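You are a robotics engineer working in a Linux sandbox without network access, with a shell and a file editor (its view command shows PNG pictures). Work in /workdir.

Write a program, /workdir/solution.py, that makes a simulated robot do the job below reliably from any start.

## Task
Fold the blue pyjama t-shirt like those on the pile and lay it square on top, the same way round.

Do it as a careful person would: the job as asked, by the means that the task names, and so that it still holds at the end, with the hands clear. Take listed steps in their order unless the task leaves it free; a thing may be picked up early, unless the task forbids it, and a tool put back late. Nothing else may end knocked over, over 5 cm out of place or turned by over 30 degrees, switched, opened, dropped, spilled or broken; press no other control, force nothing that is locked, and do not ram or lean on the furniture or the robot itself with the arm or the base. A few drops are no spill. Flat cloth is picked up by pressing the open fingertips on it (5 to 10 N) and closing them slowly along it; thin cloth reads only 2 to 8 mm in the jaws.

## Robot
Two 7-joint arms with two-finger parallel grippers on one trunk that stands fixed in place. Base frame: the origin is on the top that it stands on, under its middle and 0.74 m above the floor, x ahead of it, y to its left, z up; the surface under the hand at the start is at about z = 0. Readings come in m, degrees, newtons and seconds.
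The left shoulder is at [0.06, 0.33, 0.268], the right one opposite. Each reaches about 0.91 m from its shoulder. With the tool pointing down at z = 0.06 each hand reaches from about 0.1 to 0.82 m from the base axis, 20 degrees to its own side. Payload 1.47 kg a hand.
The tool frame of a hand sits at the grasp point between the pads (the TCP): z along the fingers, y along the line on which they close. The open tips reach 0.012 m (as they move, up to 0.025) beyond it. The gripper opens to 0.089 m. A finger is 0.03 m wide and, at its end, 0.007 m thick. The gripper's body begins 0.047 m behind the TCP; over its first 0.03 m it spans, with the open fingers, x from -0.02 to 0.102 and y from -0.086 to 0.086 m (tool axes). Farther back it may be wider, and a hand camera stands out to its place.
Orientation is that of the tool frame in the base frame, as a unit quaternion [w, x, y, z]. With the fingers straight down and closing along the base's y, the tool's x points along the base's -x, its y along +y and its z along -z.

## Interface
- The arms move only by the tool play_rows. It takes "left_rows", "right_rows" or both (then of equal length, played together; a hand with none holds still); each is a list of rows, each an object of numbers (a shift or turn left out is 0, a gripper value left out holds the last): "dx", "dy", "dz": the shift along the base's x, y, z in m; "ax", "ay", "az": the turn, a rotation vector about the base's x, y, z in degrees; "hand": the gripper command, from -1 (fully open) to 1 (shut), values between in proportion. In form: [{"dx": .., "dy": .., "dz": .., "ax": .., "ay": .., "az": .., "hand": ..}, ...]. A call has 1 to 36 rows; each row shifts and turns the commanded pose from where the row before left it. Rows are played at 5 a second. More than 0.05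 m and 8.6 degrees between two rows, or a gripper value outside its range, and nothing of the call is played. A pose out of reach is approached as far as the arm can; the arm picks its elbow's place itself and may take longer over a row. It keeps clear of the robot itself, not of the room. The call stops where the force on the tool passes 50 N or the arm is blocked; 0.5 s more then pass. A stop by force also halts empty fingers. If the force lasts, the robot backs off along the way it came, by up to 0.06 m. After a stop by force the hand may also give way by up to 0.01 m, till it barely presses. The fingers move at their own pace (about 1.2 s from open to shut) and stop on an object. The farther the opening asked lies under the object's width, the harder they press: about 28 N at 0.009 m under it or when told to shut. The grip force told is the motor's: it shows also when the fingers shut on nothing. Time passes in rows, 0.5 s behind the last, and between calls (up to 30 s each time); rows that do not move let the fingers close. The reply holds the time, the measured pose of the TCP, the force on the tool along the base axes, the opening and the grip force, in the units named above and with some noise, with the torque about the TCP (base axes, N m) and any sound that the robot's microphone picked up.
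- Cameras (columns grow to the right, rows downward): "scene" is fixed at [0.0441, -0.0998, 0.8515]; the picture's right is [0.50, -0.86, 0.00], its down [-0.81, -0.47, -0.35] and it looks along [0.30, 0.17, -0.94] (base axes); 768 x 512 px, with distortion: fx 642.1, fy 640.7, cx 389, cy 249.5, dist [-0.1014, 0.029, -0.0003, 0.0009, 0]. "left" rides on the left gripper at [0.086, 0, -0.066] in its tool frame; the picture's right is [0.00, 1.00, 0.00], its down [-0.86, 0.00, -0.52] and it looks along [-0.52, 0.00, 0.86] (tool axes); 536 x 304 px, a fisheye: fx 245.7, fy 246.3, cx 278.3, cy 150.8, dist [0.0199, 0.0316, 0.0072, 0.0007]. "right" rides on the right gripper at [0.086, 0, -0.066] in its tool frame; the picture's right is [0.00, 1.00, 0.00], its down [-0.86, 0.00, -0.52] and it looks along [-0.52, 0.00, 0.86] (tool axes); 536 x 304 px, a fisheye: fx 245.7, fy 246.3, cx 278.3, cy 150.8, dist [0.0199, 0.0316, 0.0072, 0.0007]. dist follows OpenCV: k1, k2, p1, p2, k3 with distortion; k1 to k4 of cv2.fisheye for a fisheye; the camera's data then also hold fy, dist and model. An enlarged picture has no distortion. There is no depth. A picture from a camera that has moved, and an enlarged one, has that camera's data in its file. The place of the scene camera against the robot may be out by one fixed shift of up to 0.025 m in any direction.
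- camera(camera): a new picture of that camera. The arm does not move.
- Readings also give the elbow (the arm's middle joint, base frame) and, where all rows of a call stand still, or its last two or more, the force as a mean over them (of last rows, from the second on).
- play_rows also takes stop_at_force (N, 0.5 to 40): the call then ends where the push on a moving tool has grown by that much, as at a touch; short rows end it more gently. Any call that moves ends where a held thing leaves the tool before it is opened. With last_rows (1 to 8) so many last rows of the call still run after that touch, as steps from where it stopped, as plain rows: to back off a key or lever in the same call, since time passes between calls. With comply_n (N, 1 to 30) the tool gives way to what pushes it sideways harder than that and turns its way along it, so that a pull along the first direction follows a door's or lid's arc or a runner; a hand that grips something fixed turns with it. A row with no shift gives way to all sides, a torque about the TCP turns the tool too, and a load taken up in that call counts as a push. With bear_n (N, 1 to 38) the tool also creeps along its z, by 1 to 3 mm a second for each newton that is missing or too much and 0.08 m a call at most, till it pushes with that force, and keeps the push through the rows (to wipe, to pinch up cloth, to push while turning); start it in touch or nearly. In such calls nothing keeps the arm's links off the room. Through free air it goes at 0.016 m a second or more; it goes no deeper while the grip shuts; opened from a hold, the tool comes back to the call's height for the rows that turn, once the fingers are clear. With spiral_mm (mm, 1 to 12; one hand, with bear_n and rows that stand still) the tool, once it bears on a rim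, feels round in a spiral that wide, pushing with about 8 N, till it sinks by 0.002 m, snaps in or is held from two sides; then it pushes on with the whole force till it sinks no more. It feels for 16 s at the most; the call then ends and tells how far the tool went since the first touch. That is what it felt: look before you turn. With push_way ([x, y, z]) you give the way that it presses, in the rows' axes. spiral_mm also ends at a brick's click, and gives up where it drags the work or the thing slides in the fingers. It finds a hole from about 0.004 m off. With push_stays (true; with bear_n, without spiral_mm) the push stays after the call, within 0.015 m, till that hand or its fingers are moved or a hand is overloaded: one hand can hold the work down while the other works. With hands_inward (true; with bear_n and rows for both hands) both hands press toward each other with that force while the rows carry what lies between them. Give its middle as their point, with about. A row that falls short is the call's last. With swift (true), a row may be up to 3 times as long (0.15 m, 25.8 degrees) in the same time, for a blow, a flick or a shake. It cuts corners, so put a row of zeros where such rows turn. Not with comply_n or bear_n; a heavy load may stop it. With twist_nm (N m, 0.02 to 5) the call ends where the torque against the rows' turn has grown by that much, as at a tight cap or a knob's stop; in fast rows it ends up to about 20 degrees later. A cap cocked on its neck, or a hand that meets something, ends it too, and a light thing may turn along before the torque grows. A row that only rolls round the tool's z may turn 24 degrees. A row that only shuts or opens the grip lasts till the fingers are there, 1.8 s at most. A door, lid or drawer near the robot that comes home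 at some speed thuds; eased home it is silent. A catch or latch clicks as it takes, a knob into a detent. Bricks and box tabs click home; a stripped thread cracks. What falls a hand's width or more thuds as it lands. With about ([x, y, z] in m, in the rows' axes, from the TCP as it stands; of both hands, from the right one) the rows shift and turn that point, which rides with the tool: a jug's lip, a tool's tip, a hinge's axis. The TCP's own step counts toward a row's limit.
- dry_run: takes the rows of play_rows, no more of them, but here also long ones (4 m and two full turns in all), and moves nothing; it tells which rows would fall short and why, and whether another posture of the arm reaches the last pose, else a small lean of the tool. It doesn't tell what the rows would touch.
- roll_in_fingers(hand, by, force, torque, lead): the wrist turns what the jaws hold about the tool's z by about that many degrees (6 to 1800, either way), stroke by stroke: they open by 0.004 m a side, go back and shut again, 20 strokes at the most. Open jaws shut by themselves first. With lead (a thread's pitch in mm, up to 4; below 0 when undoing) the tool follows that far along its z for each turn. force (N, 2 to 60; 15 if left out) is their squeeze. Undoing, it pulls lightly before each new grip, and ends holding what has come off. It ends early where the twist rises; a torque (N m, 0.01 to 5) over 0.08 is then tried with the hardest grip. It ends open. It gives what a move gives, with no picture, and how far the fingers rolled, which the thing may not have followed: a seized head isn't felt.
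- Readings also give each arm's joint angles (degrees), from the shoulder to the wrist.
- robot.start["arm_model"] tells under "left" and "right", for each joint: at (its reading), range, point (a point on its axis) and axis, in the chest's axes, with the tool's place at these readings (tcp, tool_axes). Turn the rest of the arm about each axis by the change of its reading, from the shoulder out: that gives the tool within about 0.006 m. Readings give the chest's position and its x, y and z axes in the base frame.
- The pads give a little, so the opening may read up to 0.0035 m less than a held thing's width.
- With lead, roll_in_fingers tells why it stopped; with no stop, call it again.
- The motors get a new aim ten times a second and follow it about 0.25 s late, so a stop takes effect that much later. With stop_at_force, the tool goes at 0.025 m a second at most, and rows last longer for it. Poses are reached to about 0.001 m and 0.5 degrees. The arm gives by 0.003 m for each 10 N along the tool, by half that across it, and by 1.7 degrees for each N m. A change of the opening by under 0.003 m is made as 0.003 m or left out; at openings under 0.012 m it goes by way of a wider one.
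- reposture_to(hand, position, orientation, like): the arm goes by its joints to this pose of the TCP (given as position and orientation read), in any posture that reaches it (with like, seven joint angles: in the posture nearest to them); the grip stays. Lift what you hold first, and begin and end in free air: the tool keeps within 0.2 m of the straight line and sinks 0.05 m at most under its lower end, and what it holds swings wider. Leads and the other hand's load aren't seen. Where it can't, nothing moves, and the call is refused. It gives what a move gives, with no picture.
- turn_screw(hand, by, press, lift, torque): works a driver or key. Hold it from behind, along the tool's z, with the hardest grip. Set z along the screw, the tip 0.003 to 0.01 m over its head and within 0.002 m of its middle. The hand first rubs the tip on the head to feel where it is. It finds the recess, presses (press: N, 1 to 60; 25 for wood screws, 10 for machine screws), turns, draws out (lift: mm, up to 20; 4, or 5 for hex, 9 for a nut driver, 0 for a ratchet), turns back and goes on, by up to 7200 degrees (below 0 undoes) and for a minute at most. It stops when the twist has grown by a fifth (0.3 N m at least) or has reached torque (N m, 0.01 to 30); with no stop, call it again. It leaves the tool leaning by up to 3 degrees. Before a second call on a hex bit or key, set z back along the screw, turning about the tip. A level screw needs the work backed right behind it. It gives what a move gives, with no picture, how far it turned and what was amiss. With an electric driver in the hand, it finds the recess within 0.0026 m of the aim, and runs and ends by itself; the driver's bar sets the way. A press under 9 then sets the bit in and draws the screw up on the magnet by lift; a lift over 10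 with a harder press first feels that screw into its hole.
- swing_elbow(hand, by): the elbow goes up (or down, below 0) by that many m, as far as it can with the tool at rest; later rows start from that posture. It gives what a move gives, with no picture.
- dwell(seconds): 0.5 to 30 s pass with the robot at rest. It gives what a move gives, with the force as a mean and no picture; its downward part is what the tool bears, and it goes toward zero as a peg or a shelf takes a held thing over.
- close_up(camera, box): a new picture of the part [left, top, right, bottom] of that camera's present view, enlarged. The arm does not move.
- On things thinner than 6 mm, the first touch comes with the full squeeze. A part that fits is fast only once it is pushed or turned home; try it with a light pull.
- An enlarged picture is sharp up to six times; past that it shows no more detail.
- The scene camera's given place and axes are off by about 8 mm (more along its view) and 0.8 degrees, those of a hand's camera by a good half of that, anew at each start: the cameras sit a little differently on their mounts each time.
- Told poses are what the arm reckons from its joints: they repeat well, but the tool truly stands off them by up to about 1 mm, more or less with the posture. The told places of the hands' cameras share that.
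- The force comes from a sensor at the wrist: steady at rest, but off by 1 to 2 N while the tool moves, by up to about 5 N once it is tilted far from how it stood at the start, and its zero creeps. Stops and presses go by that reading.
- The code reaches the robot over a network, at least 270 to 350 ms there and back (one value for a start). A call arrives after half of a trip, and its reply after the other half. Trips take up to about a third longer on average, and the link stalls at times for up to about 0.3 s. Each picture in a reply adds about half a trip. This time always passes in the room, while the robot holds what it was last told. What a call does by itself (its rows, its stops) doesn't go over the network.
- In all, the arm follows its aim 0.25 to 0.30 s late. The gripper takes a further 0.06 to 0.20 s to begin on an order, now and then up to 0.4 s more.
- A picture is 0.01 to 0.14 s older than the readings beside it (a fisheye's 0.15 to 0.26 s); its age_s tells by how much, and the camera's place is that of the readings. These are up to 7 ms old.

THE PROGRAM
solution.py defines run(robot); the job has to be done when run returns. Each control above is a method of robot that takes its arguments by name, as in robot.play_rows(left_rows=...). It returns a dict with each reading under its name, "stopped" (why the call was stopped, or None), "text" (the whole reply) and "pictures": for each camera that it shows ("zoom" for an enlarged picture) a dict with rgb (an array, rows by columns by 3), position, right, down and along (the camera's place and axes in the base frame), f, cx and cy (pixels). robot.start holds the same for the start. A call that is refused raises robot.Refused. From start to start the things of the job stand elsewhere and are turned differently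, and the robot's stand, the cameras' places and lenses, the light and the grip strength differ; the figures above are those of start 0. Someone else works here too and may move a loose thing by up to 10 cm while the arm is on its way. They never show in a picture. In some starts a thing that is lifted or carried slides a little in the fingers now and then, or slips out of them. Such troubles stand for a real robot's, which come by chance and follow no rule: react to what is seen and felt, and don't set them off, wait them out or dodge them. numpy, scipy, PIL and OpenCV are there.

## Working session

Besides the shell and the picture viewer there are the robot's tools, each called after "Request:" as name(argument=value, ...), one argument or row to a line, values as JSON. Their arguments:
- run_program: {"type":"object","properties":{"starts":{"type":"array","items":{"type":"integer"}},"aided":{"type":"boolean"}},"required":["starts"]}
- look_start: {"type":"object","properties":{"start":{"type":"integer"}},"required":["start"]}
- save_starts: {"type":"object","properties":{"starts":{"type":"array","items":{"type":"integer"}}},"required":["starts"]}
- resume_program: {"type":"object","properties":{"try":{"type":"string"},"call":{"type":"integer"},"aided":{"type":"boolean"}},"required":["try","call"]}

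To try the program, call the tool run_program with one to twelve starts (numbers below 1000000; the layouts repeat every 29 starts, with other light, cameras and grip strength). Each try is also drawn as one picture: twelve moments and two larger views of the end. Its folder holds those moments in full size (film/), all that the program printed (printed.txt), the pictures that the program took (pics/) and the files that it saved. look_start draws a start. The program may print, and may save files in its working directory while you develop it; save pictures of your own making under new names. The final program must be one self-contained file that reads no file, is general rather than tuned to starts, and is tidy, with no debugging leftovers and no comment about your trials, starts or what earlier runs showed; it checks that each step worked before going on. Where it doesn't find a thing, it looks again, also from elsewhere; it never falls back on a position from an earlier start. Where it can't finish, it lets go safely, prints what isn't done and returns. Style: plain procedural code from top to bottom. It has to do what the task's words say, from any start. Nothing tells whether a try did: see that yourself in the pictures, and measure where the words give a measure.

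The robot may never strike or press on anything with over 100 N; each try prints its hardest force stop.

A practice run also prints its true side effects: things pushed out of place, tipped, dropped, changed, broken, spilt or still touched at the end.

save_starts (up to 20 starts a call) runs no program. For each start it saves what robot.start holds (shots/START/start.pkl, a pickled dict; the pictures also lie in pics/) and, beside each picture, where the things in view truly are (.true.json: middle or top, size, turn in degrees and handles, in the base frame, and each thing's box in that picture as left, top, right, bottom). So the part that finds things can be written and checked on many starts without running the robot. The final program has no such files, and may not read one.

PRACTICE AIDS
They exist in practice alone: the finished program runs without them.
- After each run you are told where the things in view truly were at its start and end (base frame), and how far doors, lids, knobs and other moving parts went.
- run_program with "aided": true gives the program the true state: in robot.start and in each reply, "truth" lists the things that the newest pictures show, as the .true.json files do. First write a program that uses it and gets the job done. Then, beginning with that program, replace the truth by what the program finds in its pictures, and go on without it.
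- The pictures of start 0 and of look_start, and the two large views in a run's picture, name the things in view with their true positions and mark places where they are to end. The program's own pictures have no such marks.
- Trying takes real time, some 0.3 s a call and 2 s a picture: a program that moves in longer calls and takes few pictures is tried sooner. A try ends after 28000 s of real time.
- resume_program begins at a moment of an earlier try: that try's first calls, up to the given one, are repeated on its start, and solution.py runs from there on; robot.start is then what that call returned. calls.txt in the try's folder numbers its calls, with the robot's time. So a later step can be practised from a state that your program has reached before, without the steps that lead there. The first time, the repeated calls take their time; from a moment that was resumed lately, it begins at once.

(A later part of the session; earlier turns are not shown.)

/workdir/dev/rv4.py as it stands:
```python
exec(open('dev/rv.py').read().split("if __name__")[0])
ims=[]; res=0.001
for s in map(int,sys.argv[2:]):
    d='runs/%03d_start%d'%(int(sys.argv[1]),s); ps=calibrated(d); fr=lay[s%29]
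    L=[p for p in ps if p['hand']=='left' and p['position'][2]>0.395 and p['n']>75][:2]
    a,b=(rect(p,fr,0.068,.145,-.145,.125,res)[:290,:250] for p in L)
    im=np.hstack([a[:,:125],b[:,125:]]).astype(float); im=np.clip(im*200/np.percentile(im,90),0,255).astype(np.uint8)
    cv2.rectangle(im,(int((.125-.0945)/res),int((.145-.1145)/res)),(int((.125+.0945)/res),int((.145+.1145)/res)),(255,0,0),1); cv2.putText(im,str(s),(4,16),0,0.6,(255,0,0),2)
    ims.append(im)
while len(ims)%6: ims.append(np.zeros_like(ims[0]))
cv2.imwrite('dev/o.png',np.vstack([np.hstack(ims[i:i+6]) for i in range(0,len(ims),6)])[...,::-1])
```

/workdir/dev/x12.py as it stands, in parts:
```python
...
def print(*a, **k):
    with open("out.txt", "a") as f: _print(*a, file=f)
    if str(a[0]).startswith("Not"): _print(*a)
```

View /workdir/dev/o.png

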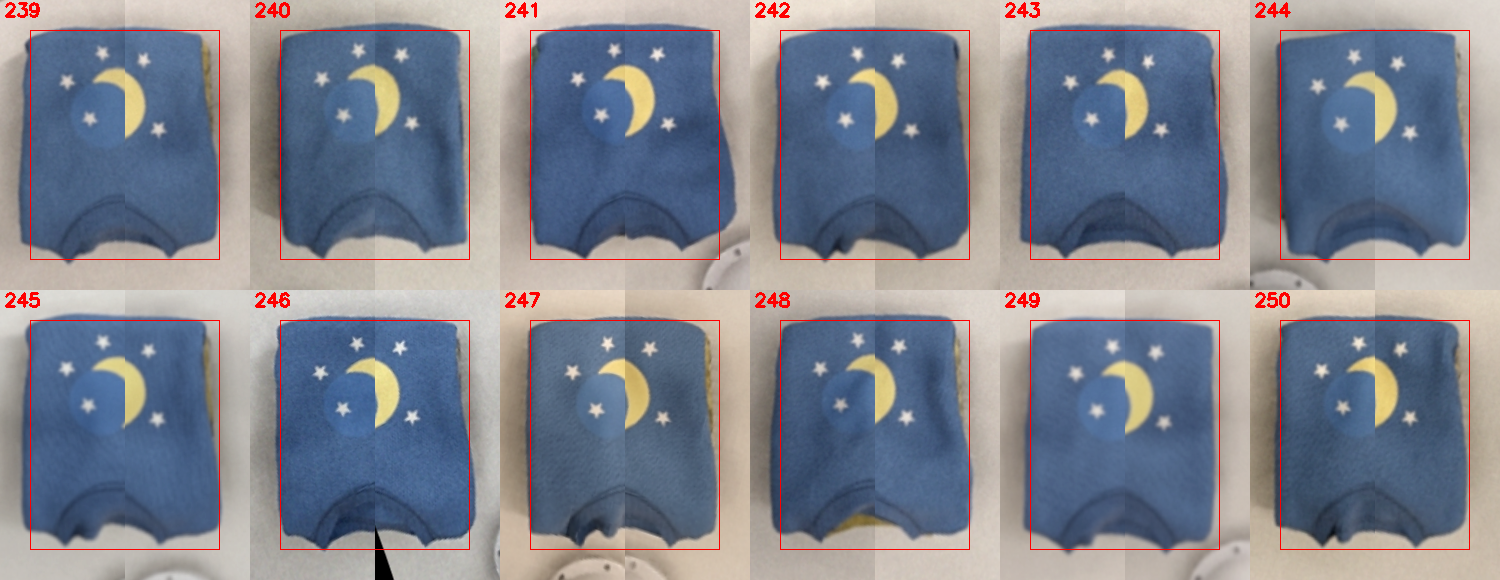

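View /workdir/runs/028_start248/film.png

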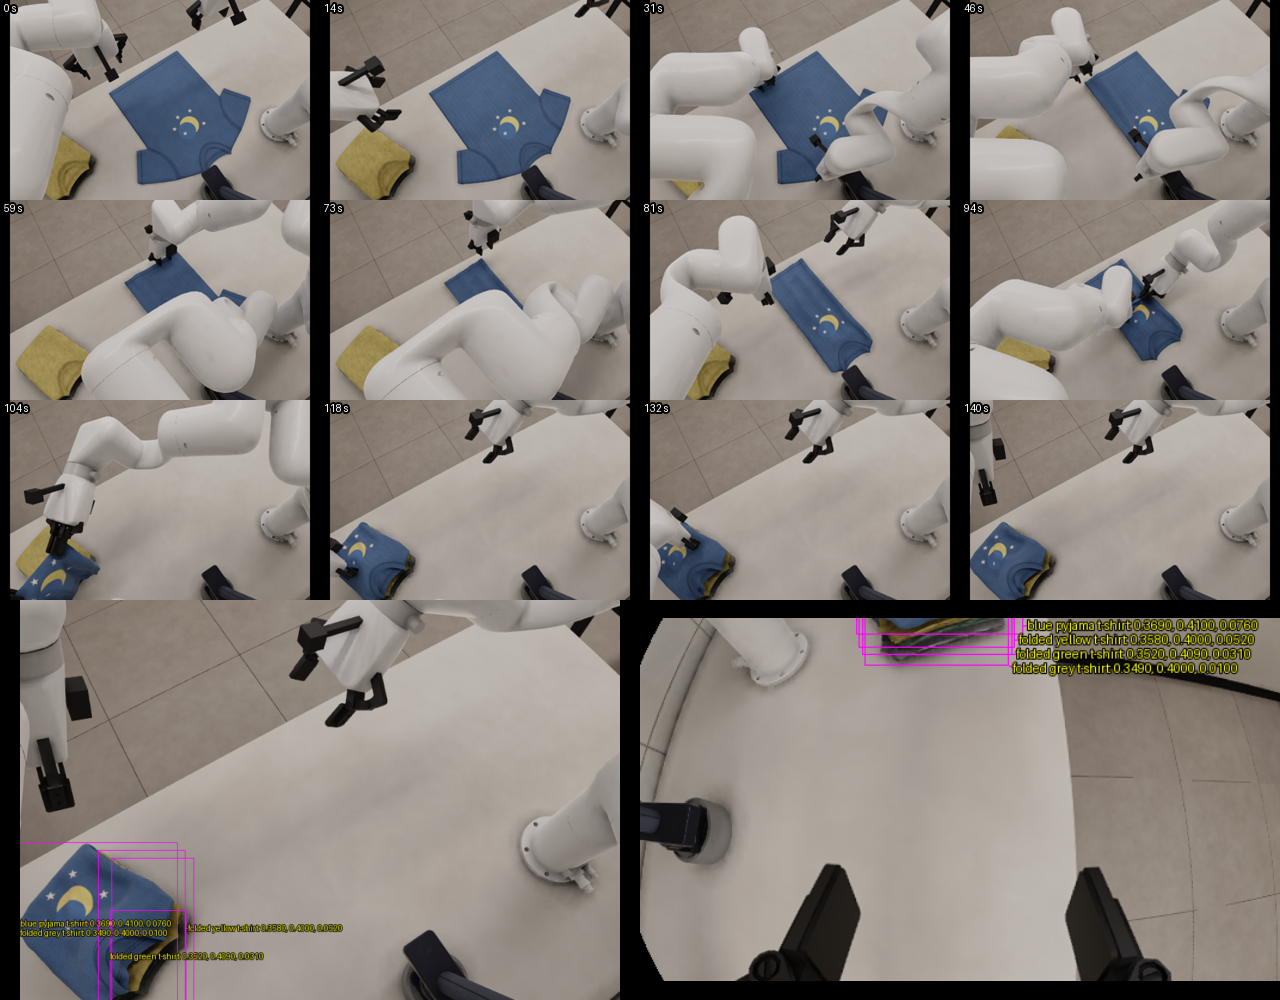

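Request:
run_program(
  starts=[251,252,253,254,255,4817,39052,171443,386920,540271,728164,913507],
)

```text
start 251: the program ran to its end; ended at 138 s after 75 calls; force stops 0; side effects: none; picture: runs/029_start251/film.png
truly, at the start (base frame, m): blue pyjama t-shirt middle [0.284, -0.05, 0.002], its own corners (two of the hem, then the upper outer ends) [[0.526, -0.2, 0.002], [0.503, 0.132, 0.002], [0.152, 0.193, 0.003], [0.187, -0.31, 0.003]], the middle of its top edge [0.081, -0.065, 0.002], 100% lying open; folded yellow t-shirt middle [0.33, 0.331, 0.052], turned 83.0 degrees; folded green t-shirt middle [0.327, 0.343, 0.031], turned 84.0 degrees; folded grey t-shirt middle [0.322, 0.339, 0.01], turned 81.0 degrees
truly, at the end (base frame, m): blue pyjama t-shirt middle [0.344, 0.332, 0.075], its own corners (two of the hem, then the upper outer ends) [[0.273, 0.321, 0.081], [0.266, 0.356, 0.066], [0.306, 0.313, 0.077], [0.296, 0.355, 0.084]], the middle of its top edge [0.239, 0.347, 0.064], 28% lying open; folded yellow t-shirt middle [0.33, 0.331, 0.052], turned 83.0 degrees; folded green t-shirt middle [0.327, 0.343, 0.031], turned 84.0 degrees; folded grey t-shirt middle [0.322, 0.339, 0.01], turned 81.0 degrees
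Folded and on the pile: edges within 0.011 m and size within 0.009 m of the pile's, 0.008 m sticking out

start 252: the program ran to its end; ended at 142 s after 75 calls; force stops 0; side effects: none; picture: runs/029_start252/film.png
truly, at the start (base frame, m): blue pyjama t-shirt middle [0.284, -0.05, 0.002], its own corners (two of the hem, then the upper outer ends) [[0.526, -0.2, 0.002], [0.503, 0.132, 0.002], [0.152, 0.193, 0.003], [0.187, -0.31, 0.003]], the middle of its top edge [0.081, -0.065, 0.002], 100% lying open; folded yellow t-shirt middle [0.383, 0.34, 0.052], turned 102.0 degrees; folded green t-shirt middle [0.376, 0.341, 0.031], turned 103.0 degrees; folded grey t-shirt middle [0.372, 0.334, 0.01], turned 100.0 degrees
truly, at the end (base frame, m): blue pyjama t-shirt middle [0.39, 0.345, 0.074], its own corners (two of the hem, then the upper outer ends) [[0.3, 0.303, 0.069], [0.325, 0.345, 0.084], [0.342, 0.359, 0.072], [0.322, 0.351, 0.09]], the middle of its top edge [0.291, 0.325, 0.064], 28% lying open; folded yellow t-shirt middle [0.383, 0.34, 0.052], turned 102.0 degrees; folded green t-shirt middle [0.376, 0.341, 0.031], turned 103.0 degrees; folded grey t-shirt middle [0.372, 0.334, 0.01], turned 100.0 degrees
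Folded and on the pile: edges within 0.010 m and size within 0.011 m of the pile's, 0.013 m sticking out

start 253: the program ran to its end; ended at 141 s after 75 calls; force stops 0; side effects: none; picture: runs/029_start253/film.png
truly, at the start (base frame, m): blue pyjama t-shirt middle [0.284, -0.05, 0.002], its own corners (two of the hem, then the upper outer ends) [[0.526, -0.2, 0.002], [0.503, 0.132, 0.002], [0.152, 0.193, 0.003], [0.187, -0.31, 0.003]], the middle of its top edge [0.081, -0.065, 0.002], 100% lying open; folded yellow t-shirt middle [0.333, 0.383, 0.052], turned 78.0 degrees; folded green t-shirt middle [0.332, 0.397, 0.031], turned 79.0 degrees; folded grey t-shirt middle [0.326, 0.391, 0.01], turned 76.0 degrees
truly, at the end (base frame, m): blue pyjama t-shirt middle [0.344, 0.383, 0.075], its own corners (two of the hem, then the upper outer ends) [[0.273, 0.372, 0.077], [0.284, 0.412, 0.073], [0.297, 0.379, 0.07], [0.304, 0.428, 0.092]], the middle of its top edge [0.233, 0.406, 0.064], 29% lying open; folded yellow t-shirt middle [0.334, 0.383, 0.052], turned 78.0 degrees; folded green t-shirt middle [0.332, 0.397, 0.031], turned 79.0 degrees; folded grey t-shirt middle [0.326, 0.391, 0.01], turned 76.0 degrees
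Folded and on the pile: edges within 0.005 m and size within 0.007 m of the pile's, 0.008 m sticking out

start 254: the program ran to its end; ended at 141 s after 75 calls; force stops 0; side effects: none; picture: runs/029_start254/film.png
truly, at the start (base frame, m): blue pyjama t-shirt middle [0.284, -0.05, 0.002], its own corners (two of the hem, then the upper outer ends) [[0.526, -0.2, 0.002], [0.503, 0.132, 0.002], [0.152, 0.193, 0.003], [0.187, -0.31, 0.003]], the middle of its top edge [0.081, -0.065, 0.002], 100% lying open; folded yellow t-shirt middle [0.329, 0.43, 0.052], turned 65.0 degrees; folded green t-shirt middle [0.33, 0.435, 0.031], turned 66.0 degrees; folded grey t-shirt middle [0.323, 0.43, 0.01], turned 63.0 degrees
truly, at the end (base frame, m): blue pyjama t-shirt middle [0.342, 0.43, 0.076], its own corners (two of the hem, then the upper outer ends) [[0.259, 0.451, 0.072], [0.287, 0.47, 0.067], [0.303, 0.448, 0.07], [0.319, 0.479, 0.087]], the middle of its top edge [0.238, 0.477, 0.064], 28% lying open; folded yellow t-shirt middle [0.329, 0.43, 0.052], turned 65.0 degrees; folded green t-shirt middle [0.33, 0.435, 0.031], turned 66.0 degrees; folded grey t-shirt middle [0.323, 0.43, 0.01], turned 63.0 degrees
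Folded and on the pile: edges within 0.007 m and size within 0.005 m of the pile's, 0.004 m sticking out

start 255: the program ran to its end; ended at 137 s after 78 calls; force stops 0; side effects: none; picture: runs/029_start255/film.png
truly, at the start (base frame, m): blue pyjama t-shirt middle [0.284, -0.05, 0.002], its own corners (two of the hem, then the upper outer ends) [[0.526, -0.2, 0.002], [0.503, 0.132, 0.002], [0.152, 0.193, 0.003], [0.187, -0.31, 0.003]], the middle of its top edge [0.081, -0.065, 0.002], 100% lying open; folded yellow t-shirt middle [0.391, 0.348, 0.052], turned 107.0 degrees; folded green t-shirt middle [0.384, 0.353, 0.031], turned 108.0 degrees; folded grey t-shirt middle [0.381, 0.344, 0.01], turned 106.0 degrees
truly, at the end (base frame, m): blue pyjama t-shirt middle [0.402, 0.354, 0.074], its own corners (two of the hem, then the upper outer ends) [[0.323, 0.291, 0.069], [0.326, 0.337, 0.075], [0.378, 0.319, 0.072], [0.344, 0.375, 0.089]], the middle of its top edge [0.299, 0.331, 0.064], 28% lying open; folded yellow t-shirt middle [0.391, 0.348, 0.052], turned 107.0 degrees; folded green t-shirt middle [0.384, 0.353, 0.031], turned 108.0 degrees; folded grey t-shirt middle [0.381, 0.344, 0.01], turned 106.0 degrees
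Folded and on the pile: edges within 0.010 m and size within 0.009 m of the pile's, 0.004 m sticking out

start 4817: the program ran to its end; ended at 149 s after 75 calls; force stops 0; side effects: none; picture: runs/029_start4817/film.png
truly, at the start (base frame, m): blue pyjama t-shirt middle [0.284, -0.05, 0.002], its own corners (two of the hem, then the upper outer ends) [[0.526, -0.2, 0.002], [0.503, 0.132, 0.002], [0.152, 0.193, 0.003], [0.187, -0.31, 0.003]], the middle of its top edge [0.081, -0.065, 0.002], 100% lying open; folded yellow t-shirt middle [0.335, 0.382, 0.052], turned 80.0 degrees; folded green t-shirt middle [0.333, 0.396, 0.031], turned 81.0 degrees; folded grey t-shirt middle [0.327, 0.39, 0.01], turned 78.0 degrees
truly, at the end (base frame, m): blue pyjama t-shirt middle [0.344, 0.381, 0.075], its own corners (two of the hem, then the upper outer ends) [[0.245, 0.379, 0.072], [0.27, 0.409, 0.071], [0.304, 0.386, 0.068], [0.302, 0.428, 0.092]], the middle of its top edge [0.238, 0.408, 0.066], 28% lying open; folded yellow t-shirt middle [0.335, 0.382, 0.052], turned 80.0 degrees; folded green t-shirt middle [0.333, 0.396, 0.031], turned 81.0 degrees; folded grey t-shirt middle [0.327, 0.39, 0.01], turned 78.0 degrees
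Folded and on the pile: edges within 0.003 m and size within 0.003 m of the pile's, 0.004 m sticking out

start 39052: the program ran to its end; ended at 146 s after 78 calls; force stops 0; side effects: none; picture: runs/029_start39052/film.png
truly, at the start (base frame, m): blue pyjama t-shirt middle [0.284, -0.05, 0.002], its own corners (two of the hem, then the upper outer ends) [[0.526, -0.2, 0.002], [0.503, 0.132, 0.002], [0.152, 0.193, 0.003], [0.187, -0.31, 0.003]], the middle of its top edge [0.081, -0.065, 0.002], 100% lying open; folded yellow t-shirt middle [0.331, 0.43, 0.052], turned 106.0 degrees
truly, at the end (base frame, m): blue pyjama t-shirt middle [0.34, 0.437, 0.074], its own corners (two of the hem, then the upper outer ends) [[0.257, 0.382, 0.07], [0.246, 0.426, 0.068], [0.313, 0.434, 0.071], [0.29, 0.467, 0.084]], the middle of its top edge [0.234, 0.419, 0.064], 29% lying open; folded yellow t-shirt middle [0.331, 0.43, 0.052], turned 106.0 degrees; folded green t-shirt middle [0.325, 0.434, 0.031], turned 107.0 degrees; folded grey t-shirt middle [0.321, 0.425, 0.01], turned 105.0 degrees
Folded and on the pile: edges within 0.008 m and size within 0.005 m of the pile's, 0.002 m sticking out

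start 171443: the program ran to its end; ended at 139 s after 75 calls; force stops 0; side effects: none; picture: runs/029_start171443/film.png
truly, at the start (base frame, m): blue pyjama t-shirt middle [0.284, -0.05, 0.002], its own corners (two of the hem, then the upper outer ends) [[0.526, -0.2, 0.002], [0.503, 0.132, 0.002], [0.152, 0.193, 0.003], [0.187, -0.31, 0.003]], the middle of its top edge [0.081, -0.065, 0.002], 100% lying open; folded yellow t-shirt middle [0.322, 0.43, 0.052], turned 70.0 degrees
truly, at the end (base frame, m): blue pyjama t-shirt middle [0.337, 0.426, 0.076], its own corners (two of the hem, then the upper outer ends) [[0.238, 0.441, 0.073], [0.27, 0.463, 0.068], [0.3, 0.436, 0.068], [0.311, 0.479, 0.087]], the middle of its top edge [0.229, 0.462, 0.064], 28% lying open; folded yellow t-shirt middle [0.322, 0.43, 0.052], turned 70.0 degrees; folded green t-shirt middle [0.323, 0.439, 0.031], turned 71.0 degrees; folded grey t-shirt middle [0.316, 0.433, 0.01], turned 68.0 degrees
Folded and on the pile: edges within 0.007 m and size within 0.005 m of the pile's, 0.006 m sticking out

start 386920: the program ran to its end; ended at 144 s after 75 calls; force stops 0; side effects: none; picture: runs/029_start386920/film.png
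truly, at the start (base frame, m): blue pyjama t-shirt middle [0.284, -0.05, 0.002], its own corners (two of the hem, then the upper outer ends) [[0.527, -0.2, 0.002], [0.503, 0.132, 0.002], [0.152, 0.193, 0.003], [0.187, -0.31, 0.003]], the middle of its top edge [0.081, -0.065, 0.002], 100% lying open; folded yellow t-shirt middle [0.365, 0.33, 0.052], turned 74.0 degrees; folded green t-shirt middle [0.365, 0.342, 0.031], turned 75.0 degrees; folded grey t-shirt middle [0.358, 0.336, 0.01], turned 73.0 degrees
truly, at the end (base frame, m): blue pyjama t-shirt middle [0.378, 0.329, 0.076], its own corners (two of the hem, then the upper outer ends) [[0.292, 0.346, 0.073], [0.303, 0.344, 0.08], [0.335, 0.319, 0.073], [0.349, 0.386, 0.08]], the middle of its top edge [0.272, 0.362, 0.064], 28% lying open; folded yellow t-shirt middle [0.366, 0.33, 0.052], turned 74.0 degrees; folded green t-shirt middle [0.365, 0.342, 0.031], turned 75.0 degrees; folded grey t-shirt middle [0.358, 0.336, 0.01], turned 73.0 degrees
Folded and on the pile: edges within 0.003 m and size within 0.002 m of the pile's, 0.006 m sticking out

start 540271: the program ran to its end; ended at 144 s after 75 calls; force stops 0; side effects: none; picture: runs/029_start540271/film.png
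truly, at the start (base frame, m): blue pyjama t-shirt middle [0.284, -0.05, 0.002], its own corners (two of the hem, then the upper outer ends) [[0.526, -0.2, 0.002], [0.503, 0.132, 0.002], [0.152, 0.193, 0.003], [0.187, -0.31, 0.003]], the middle of its top edge [0.081, -0.065, 0.002], 100% lying open; folded yellow t-shirt middle [0.34, 0.421, 0.052], turned 88.0 degrees; folded green t-shirt middle [0.337, 0.429, 0.031], turned 89.0 degrees; folded grey t-shirt middle [0.331, 0.425, 0.01], turned 86.0 degrees
truly, at the end (base frame, m): blue pyjama t-shirt middle [0.352, 0.422, 0.074], its own corners (two of the hem, then the upper outer ends) [[0.249, 0.4, 0.072], [0.278, 0.434, 0.074], [0.311, 0.416, 0.068], [0.314, 0.474, 0.084]], the middle of its top edge [0.251, 0.423, 0.064], 28% lying open; folded yellow t-shirt middle [0.34, 0.421, 0.052], turned 88.0 degrees; folded green t-shirt middle [0.337, 0.429, 0.031], turned 89.0 degrees; folded grey t-shirt middle [0.331, 0.425, 0.01], turned 86.0 degrees
Folded and on the pile: edges within 0.006 m and size within 0.005 m of the pile's, 0.004 m sticking out

start 728164: the program ran to its end; ended at 143 s after 75 calls; force stops 0; side effects: none; picture: runs/029_start728164/film.png
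truly, at the start (base frame, m): blue pyjama t-shirt middle [0.284, -0.05, 0.002], its own corners (two of the hem, then the upper outer ends) [[0.526, -0.2, 0.002], [0.503, 0.132, 0.002], [0.152, 0.193, 0.003], [0.187, -0.31, 0.003]], the middle of its top edge [0.081, -0.065, 0.002], 100% lying open; folded yellow t-shirt middle [0.335, 0.382, 0.052], turned 80.0 degrees; folded green t-shirt middle [0.333, 0.396, 0.031], turned 81.0 degrees; folded grey t-shirt middle [0.327, 0.39, 0.01], turned 78.0 degrees
truly, at the end (base frame, m): blue pyjama t-shirt middle [0.348, 0.383, 0.075], its own corners (two of the hem, then the upper outer ends) [[0.256, 0.365, 0.069], [0.268, 0.403, 0.079], [0.312, 0.382, 0.067], [0.306, 0.432, 0.086]], the middle of its top edge [0.243, 0.405, 0.064], 28% lying open; folded yellow t-shirt middle [0.335, 0.382, 0.052], turned 80.0 degrees; folded green t-shirt middle [0.333, 0.396, 0.031], turned 81.0 degrees; folded grey t-shirt middle [0.327, 0.39, 0.01], turned 78.0 degrees
Folded and on the pile: edges within 0.007 m and size within 0.007 m of the pile's, 0.006 m sticking out

start 913507: the program ran to its end; ended at 140 s after 75 calls; force stops 0; side effects: none; picture: runs/029_start913507/film.png
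truly, at the start (base frame, m): blue pyjama t-shirt middle [0.284, -0.05, 0.002], its own corners (two of the hem, then the upper outer ends) [[0.526, -0.2, 0.002], [0.503, 0.132, 0.002], [0.152, 0.193, 0.003], [0.187, -0.31, 0.003]], the middle of its top edge [0.081, -0.065, 0.002], 100% lying open; folded yellow t-shirt middle [0.363, 0.379, 0.052], turned 64.0 degrees; folded green t-shirt middle [0.365, 0.383, 0.031], turned 65.0 degrees; folded grey t-shirt middle [0.358, 0.379, 0.01], turned 62.0 degrees
truly, at the end (base frame, m): blue pyjama t-shirt middle [0.378, 0.377, 0.076], its own corners (two of the hem, then the upper outer ends) [[0.316, 0.398, 0.081], [0.314, 0.414, 0.072], [0.342, 0.386, 0.067], [0.353, 0.44, 0.09]], the middle of its top edge [0.29, 0.442, 0.064], 27% lying open; folded yellow t-shirt middle [0.363, 0.379, 0.052], turned 64.0 degrees; folded green t-shirt middle [0.365, 0.383, 0.031], turned 65.0 degrees; folded grey t-shirt middle [0.358, 0.379, 0.01], turned 62.0 degrees
Folded and on the pile: edges within 0.011 m and size within 0.009 m of the pile's, 0.004 m sticking out
```

```bash
cd /workdir; cmp solution.py dev/solution_027.py && echo same; python3 dev/rv4.py 029 251 252 253 254 255 4817 39052 171443 386920 540271 728164 913507; grep -h "Folded\|Not done" runs/02[789]_start*/printed.txt | python3 -c "
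import sys,re
v=[list(map(float,re.findall(r'\d\.\d+',l))) for l in sys.stdin]
print(len(v),[max(c) for c in zip(*v)])"; grep -nE "open\(|truth|import |pickle|imwrite" solution.py
```

```text
same
36 [0.015, 0.019, 0.013]
8:import math
10:import cv2
11:import numpy as np
12:from scipy import ndimage
13:from scipy.optimize import least_squares
14:from scipy.spatial.transform import Rotation as Rot
```

View /workdir/dev/o.png

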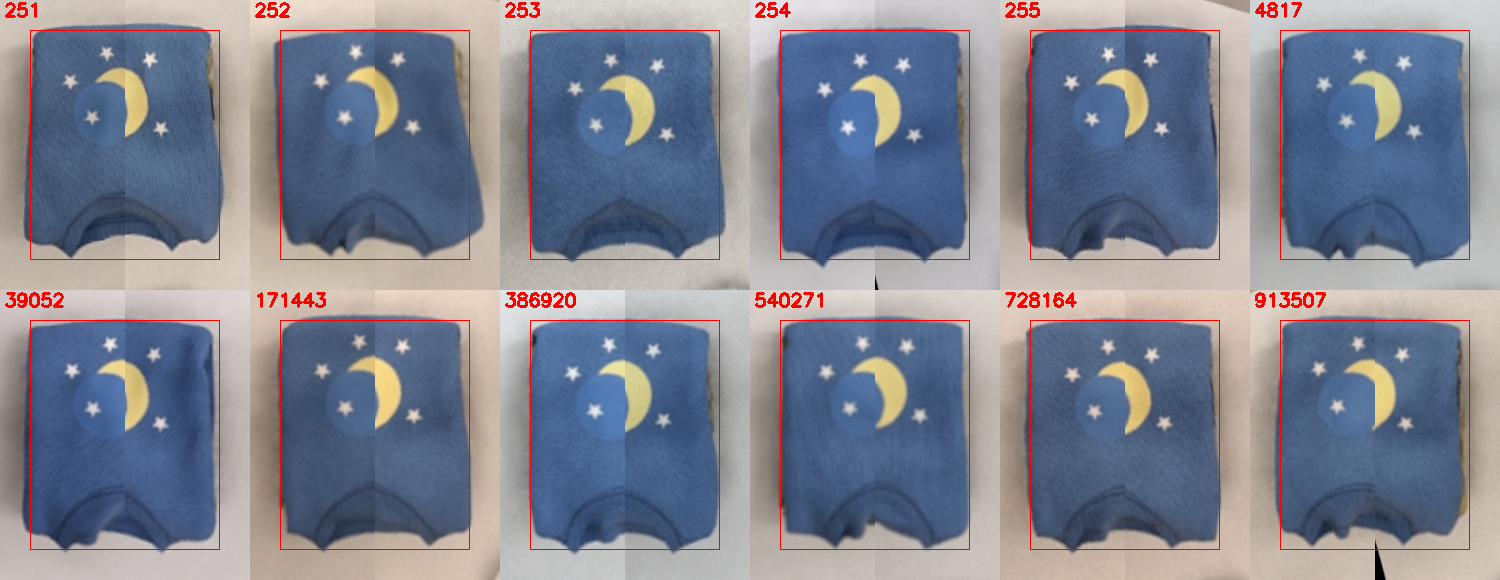

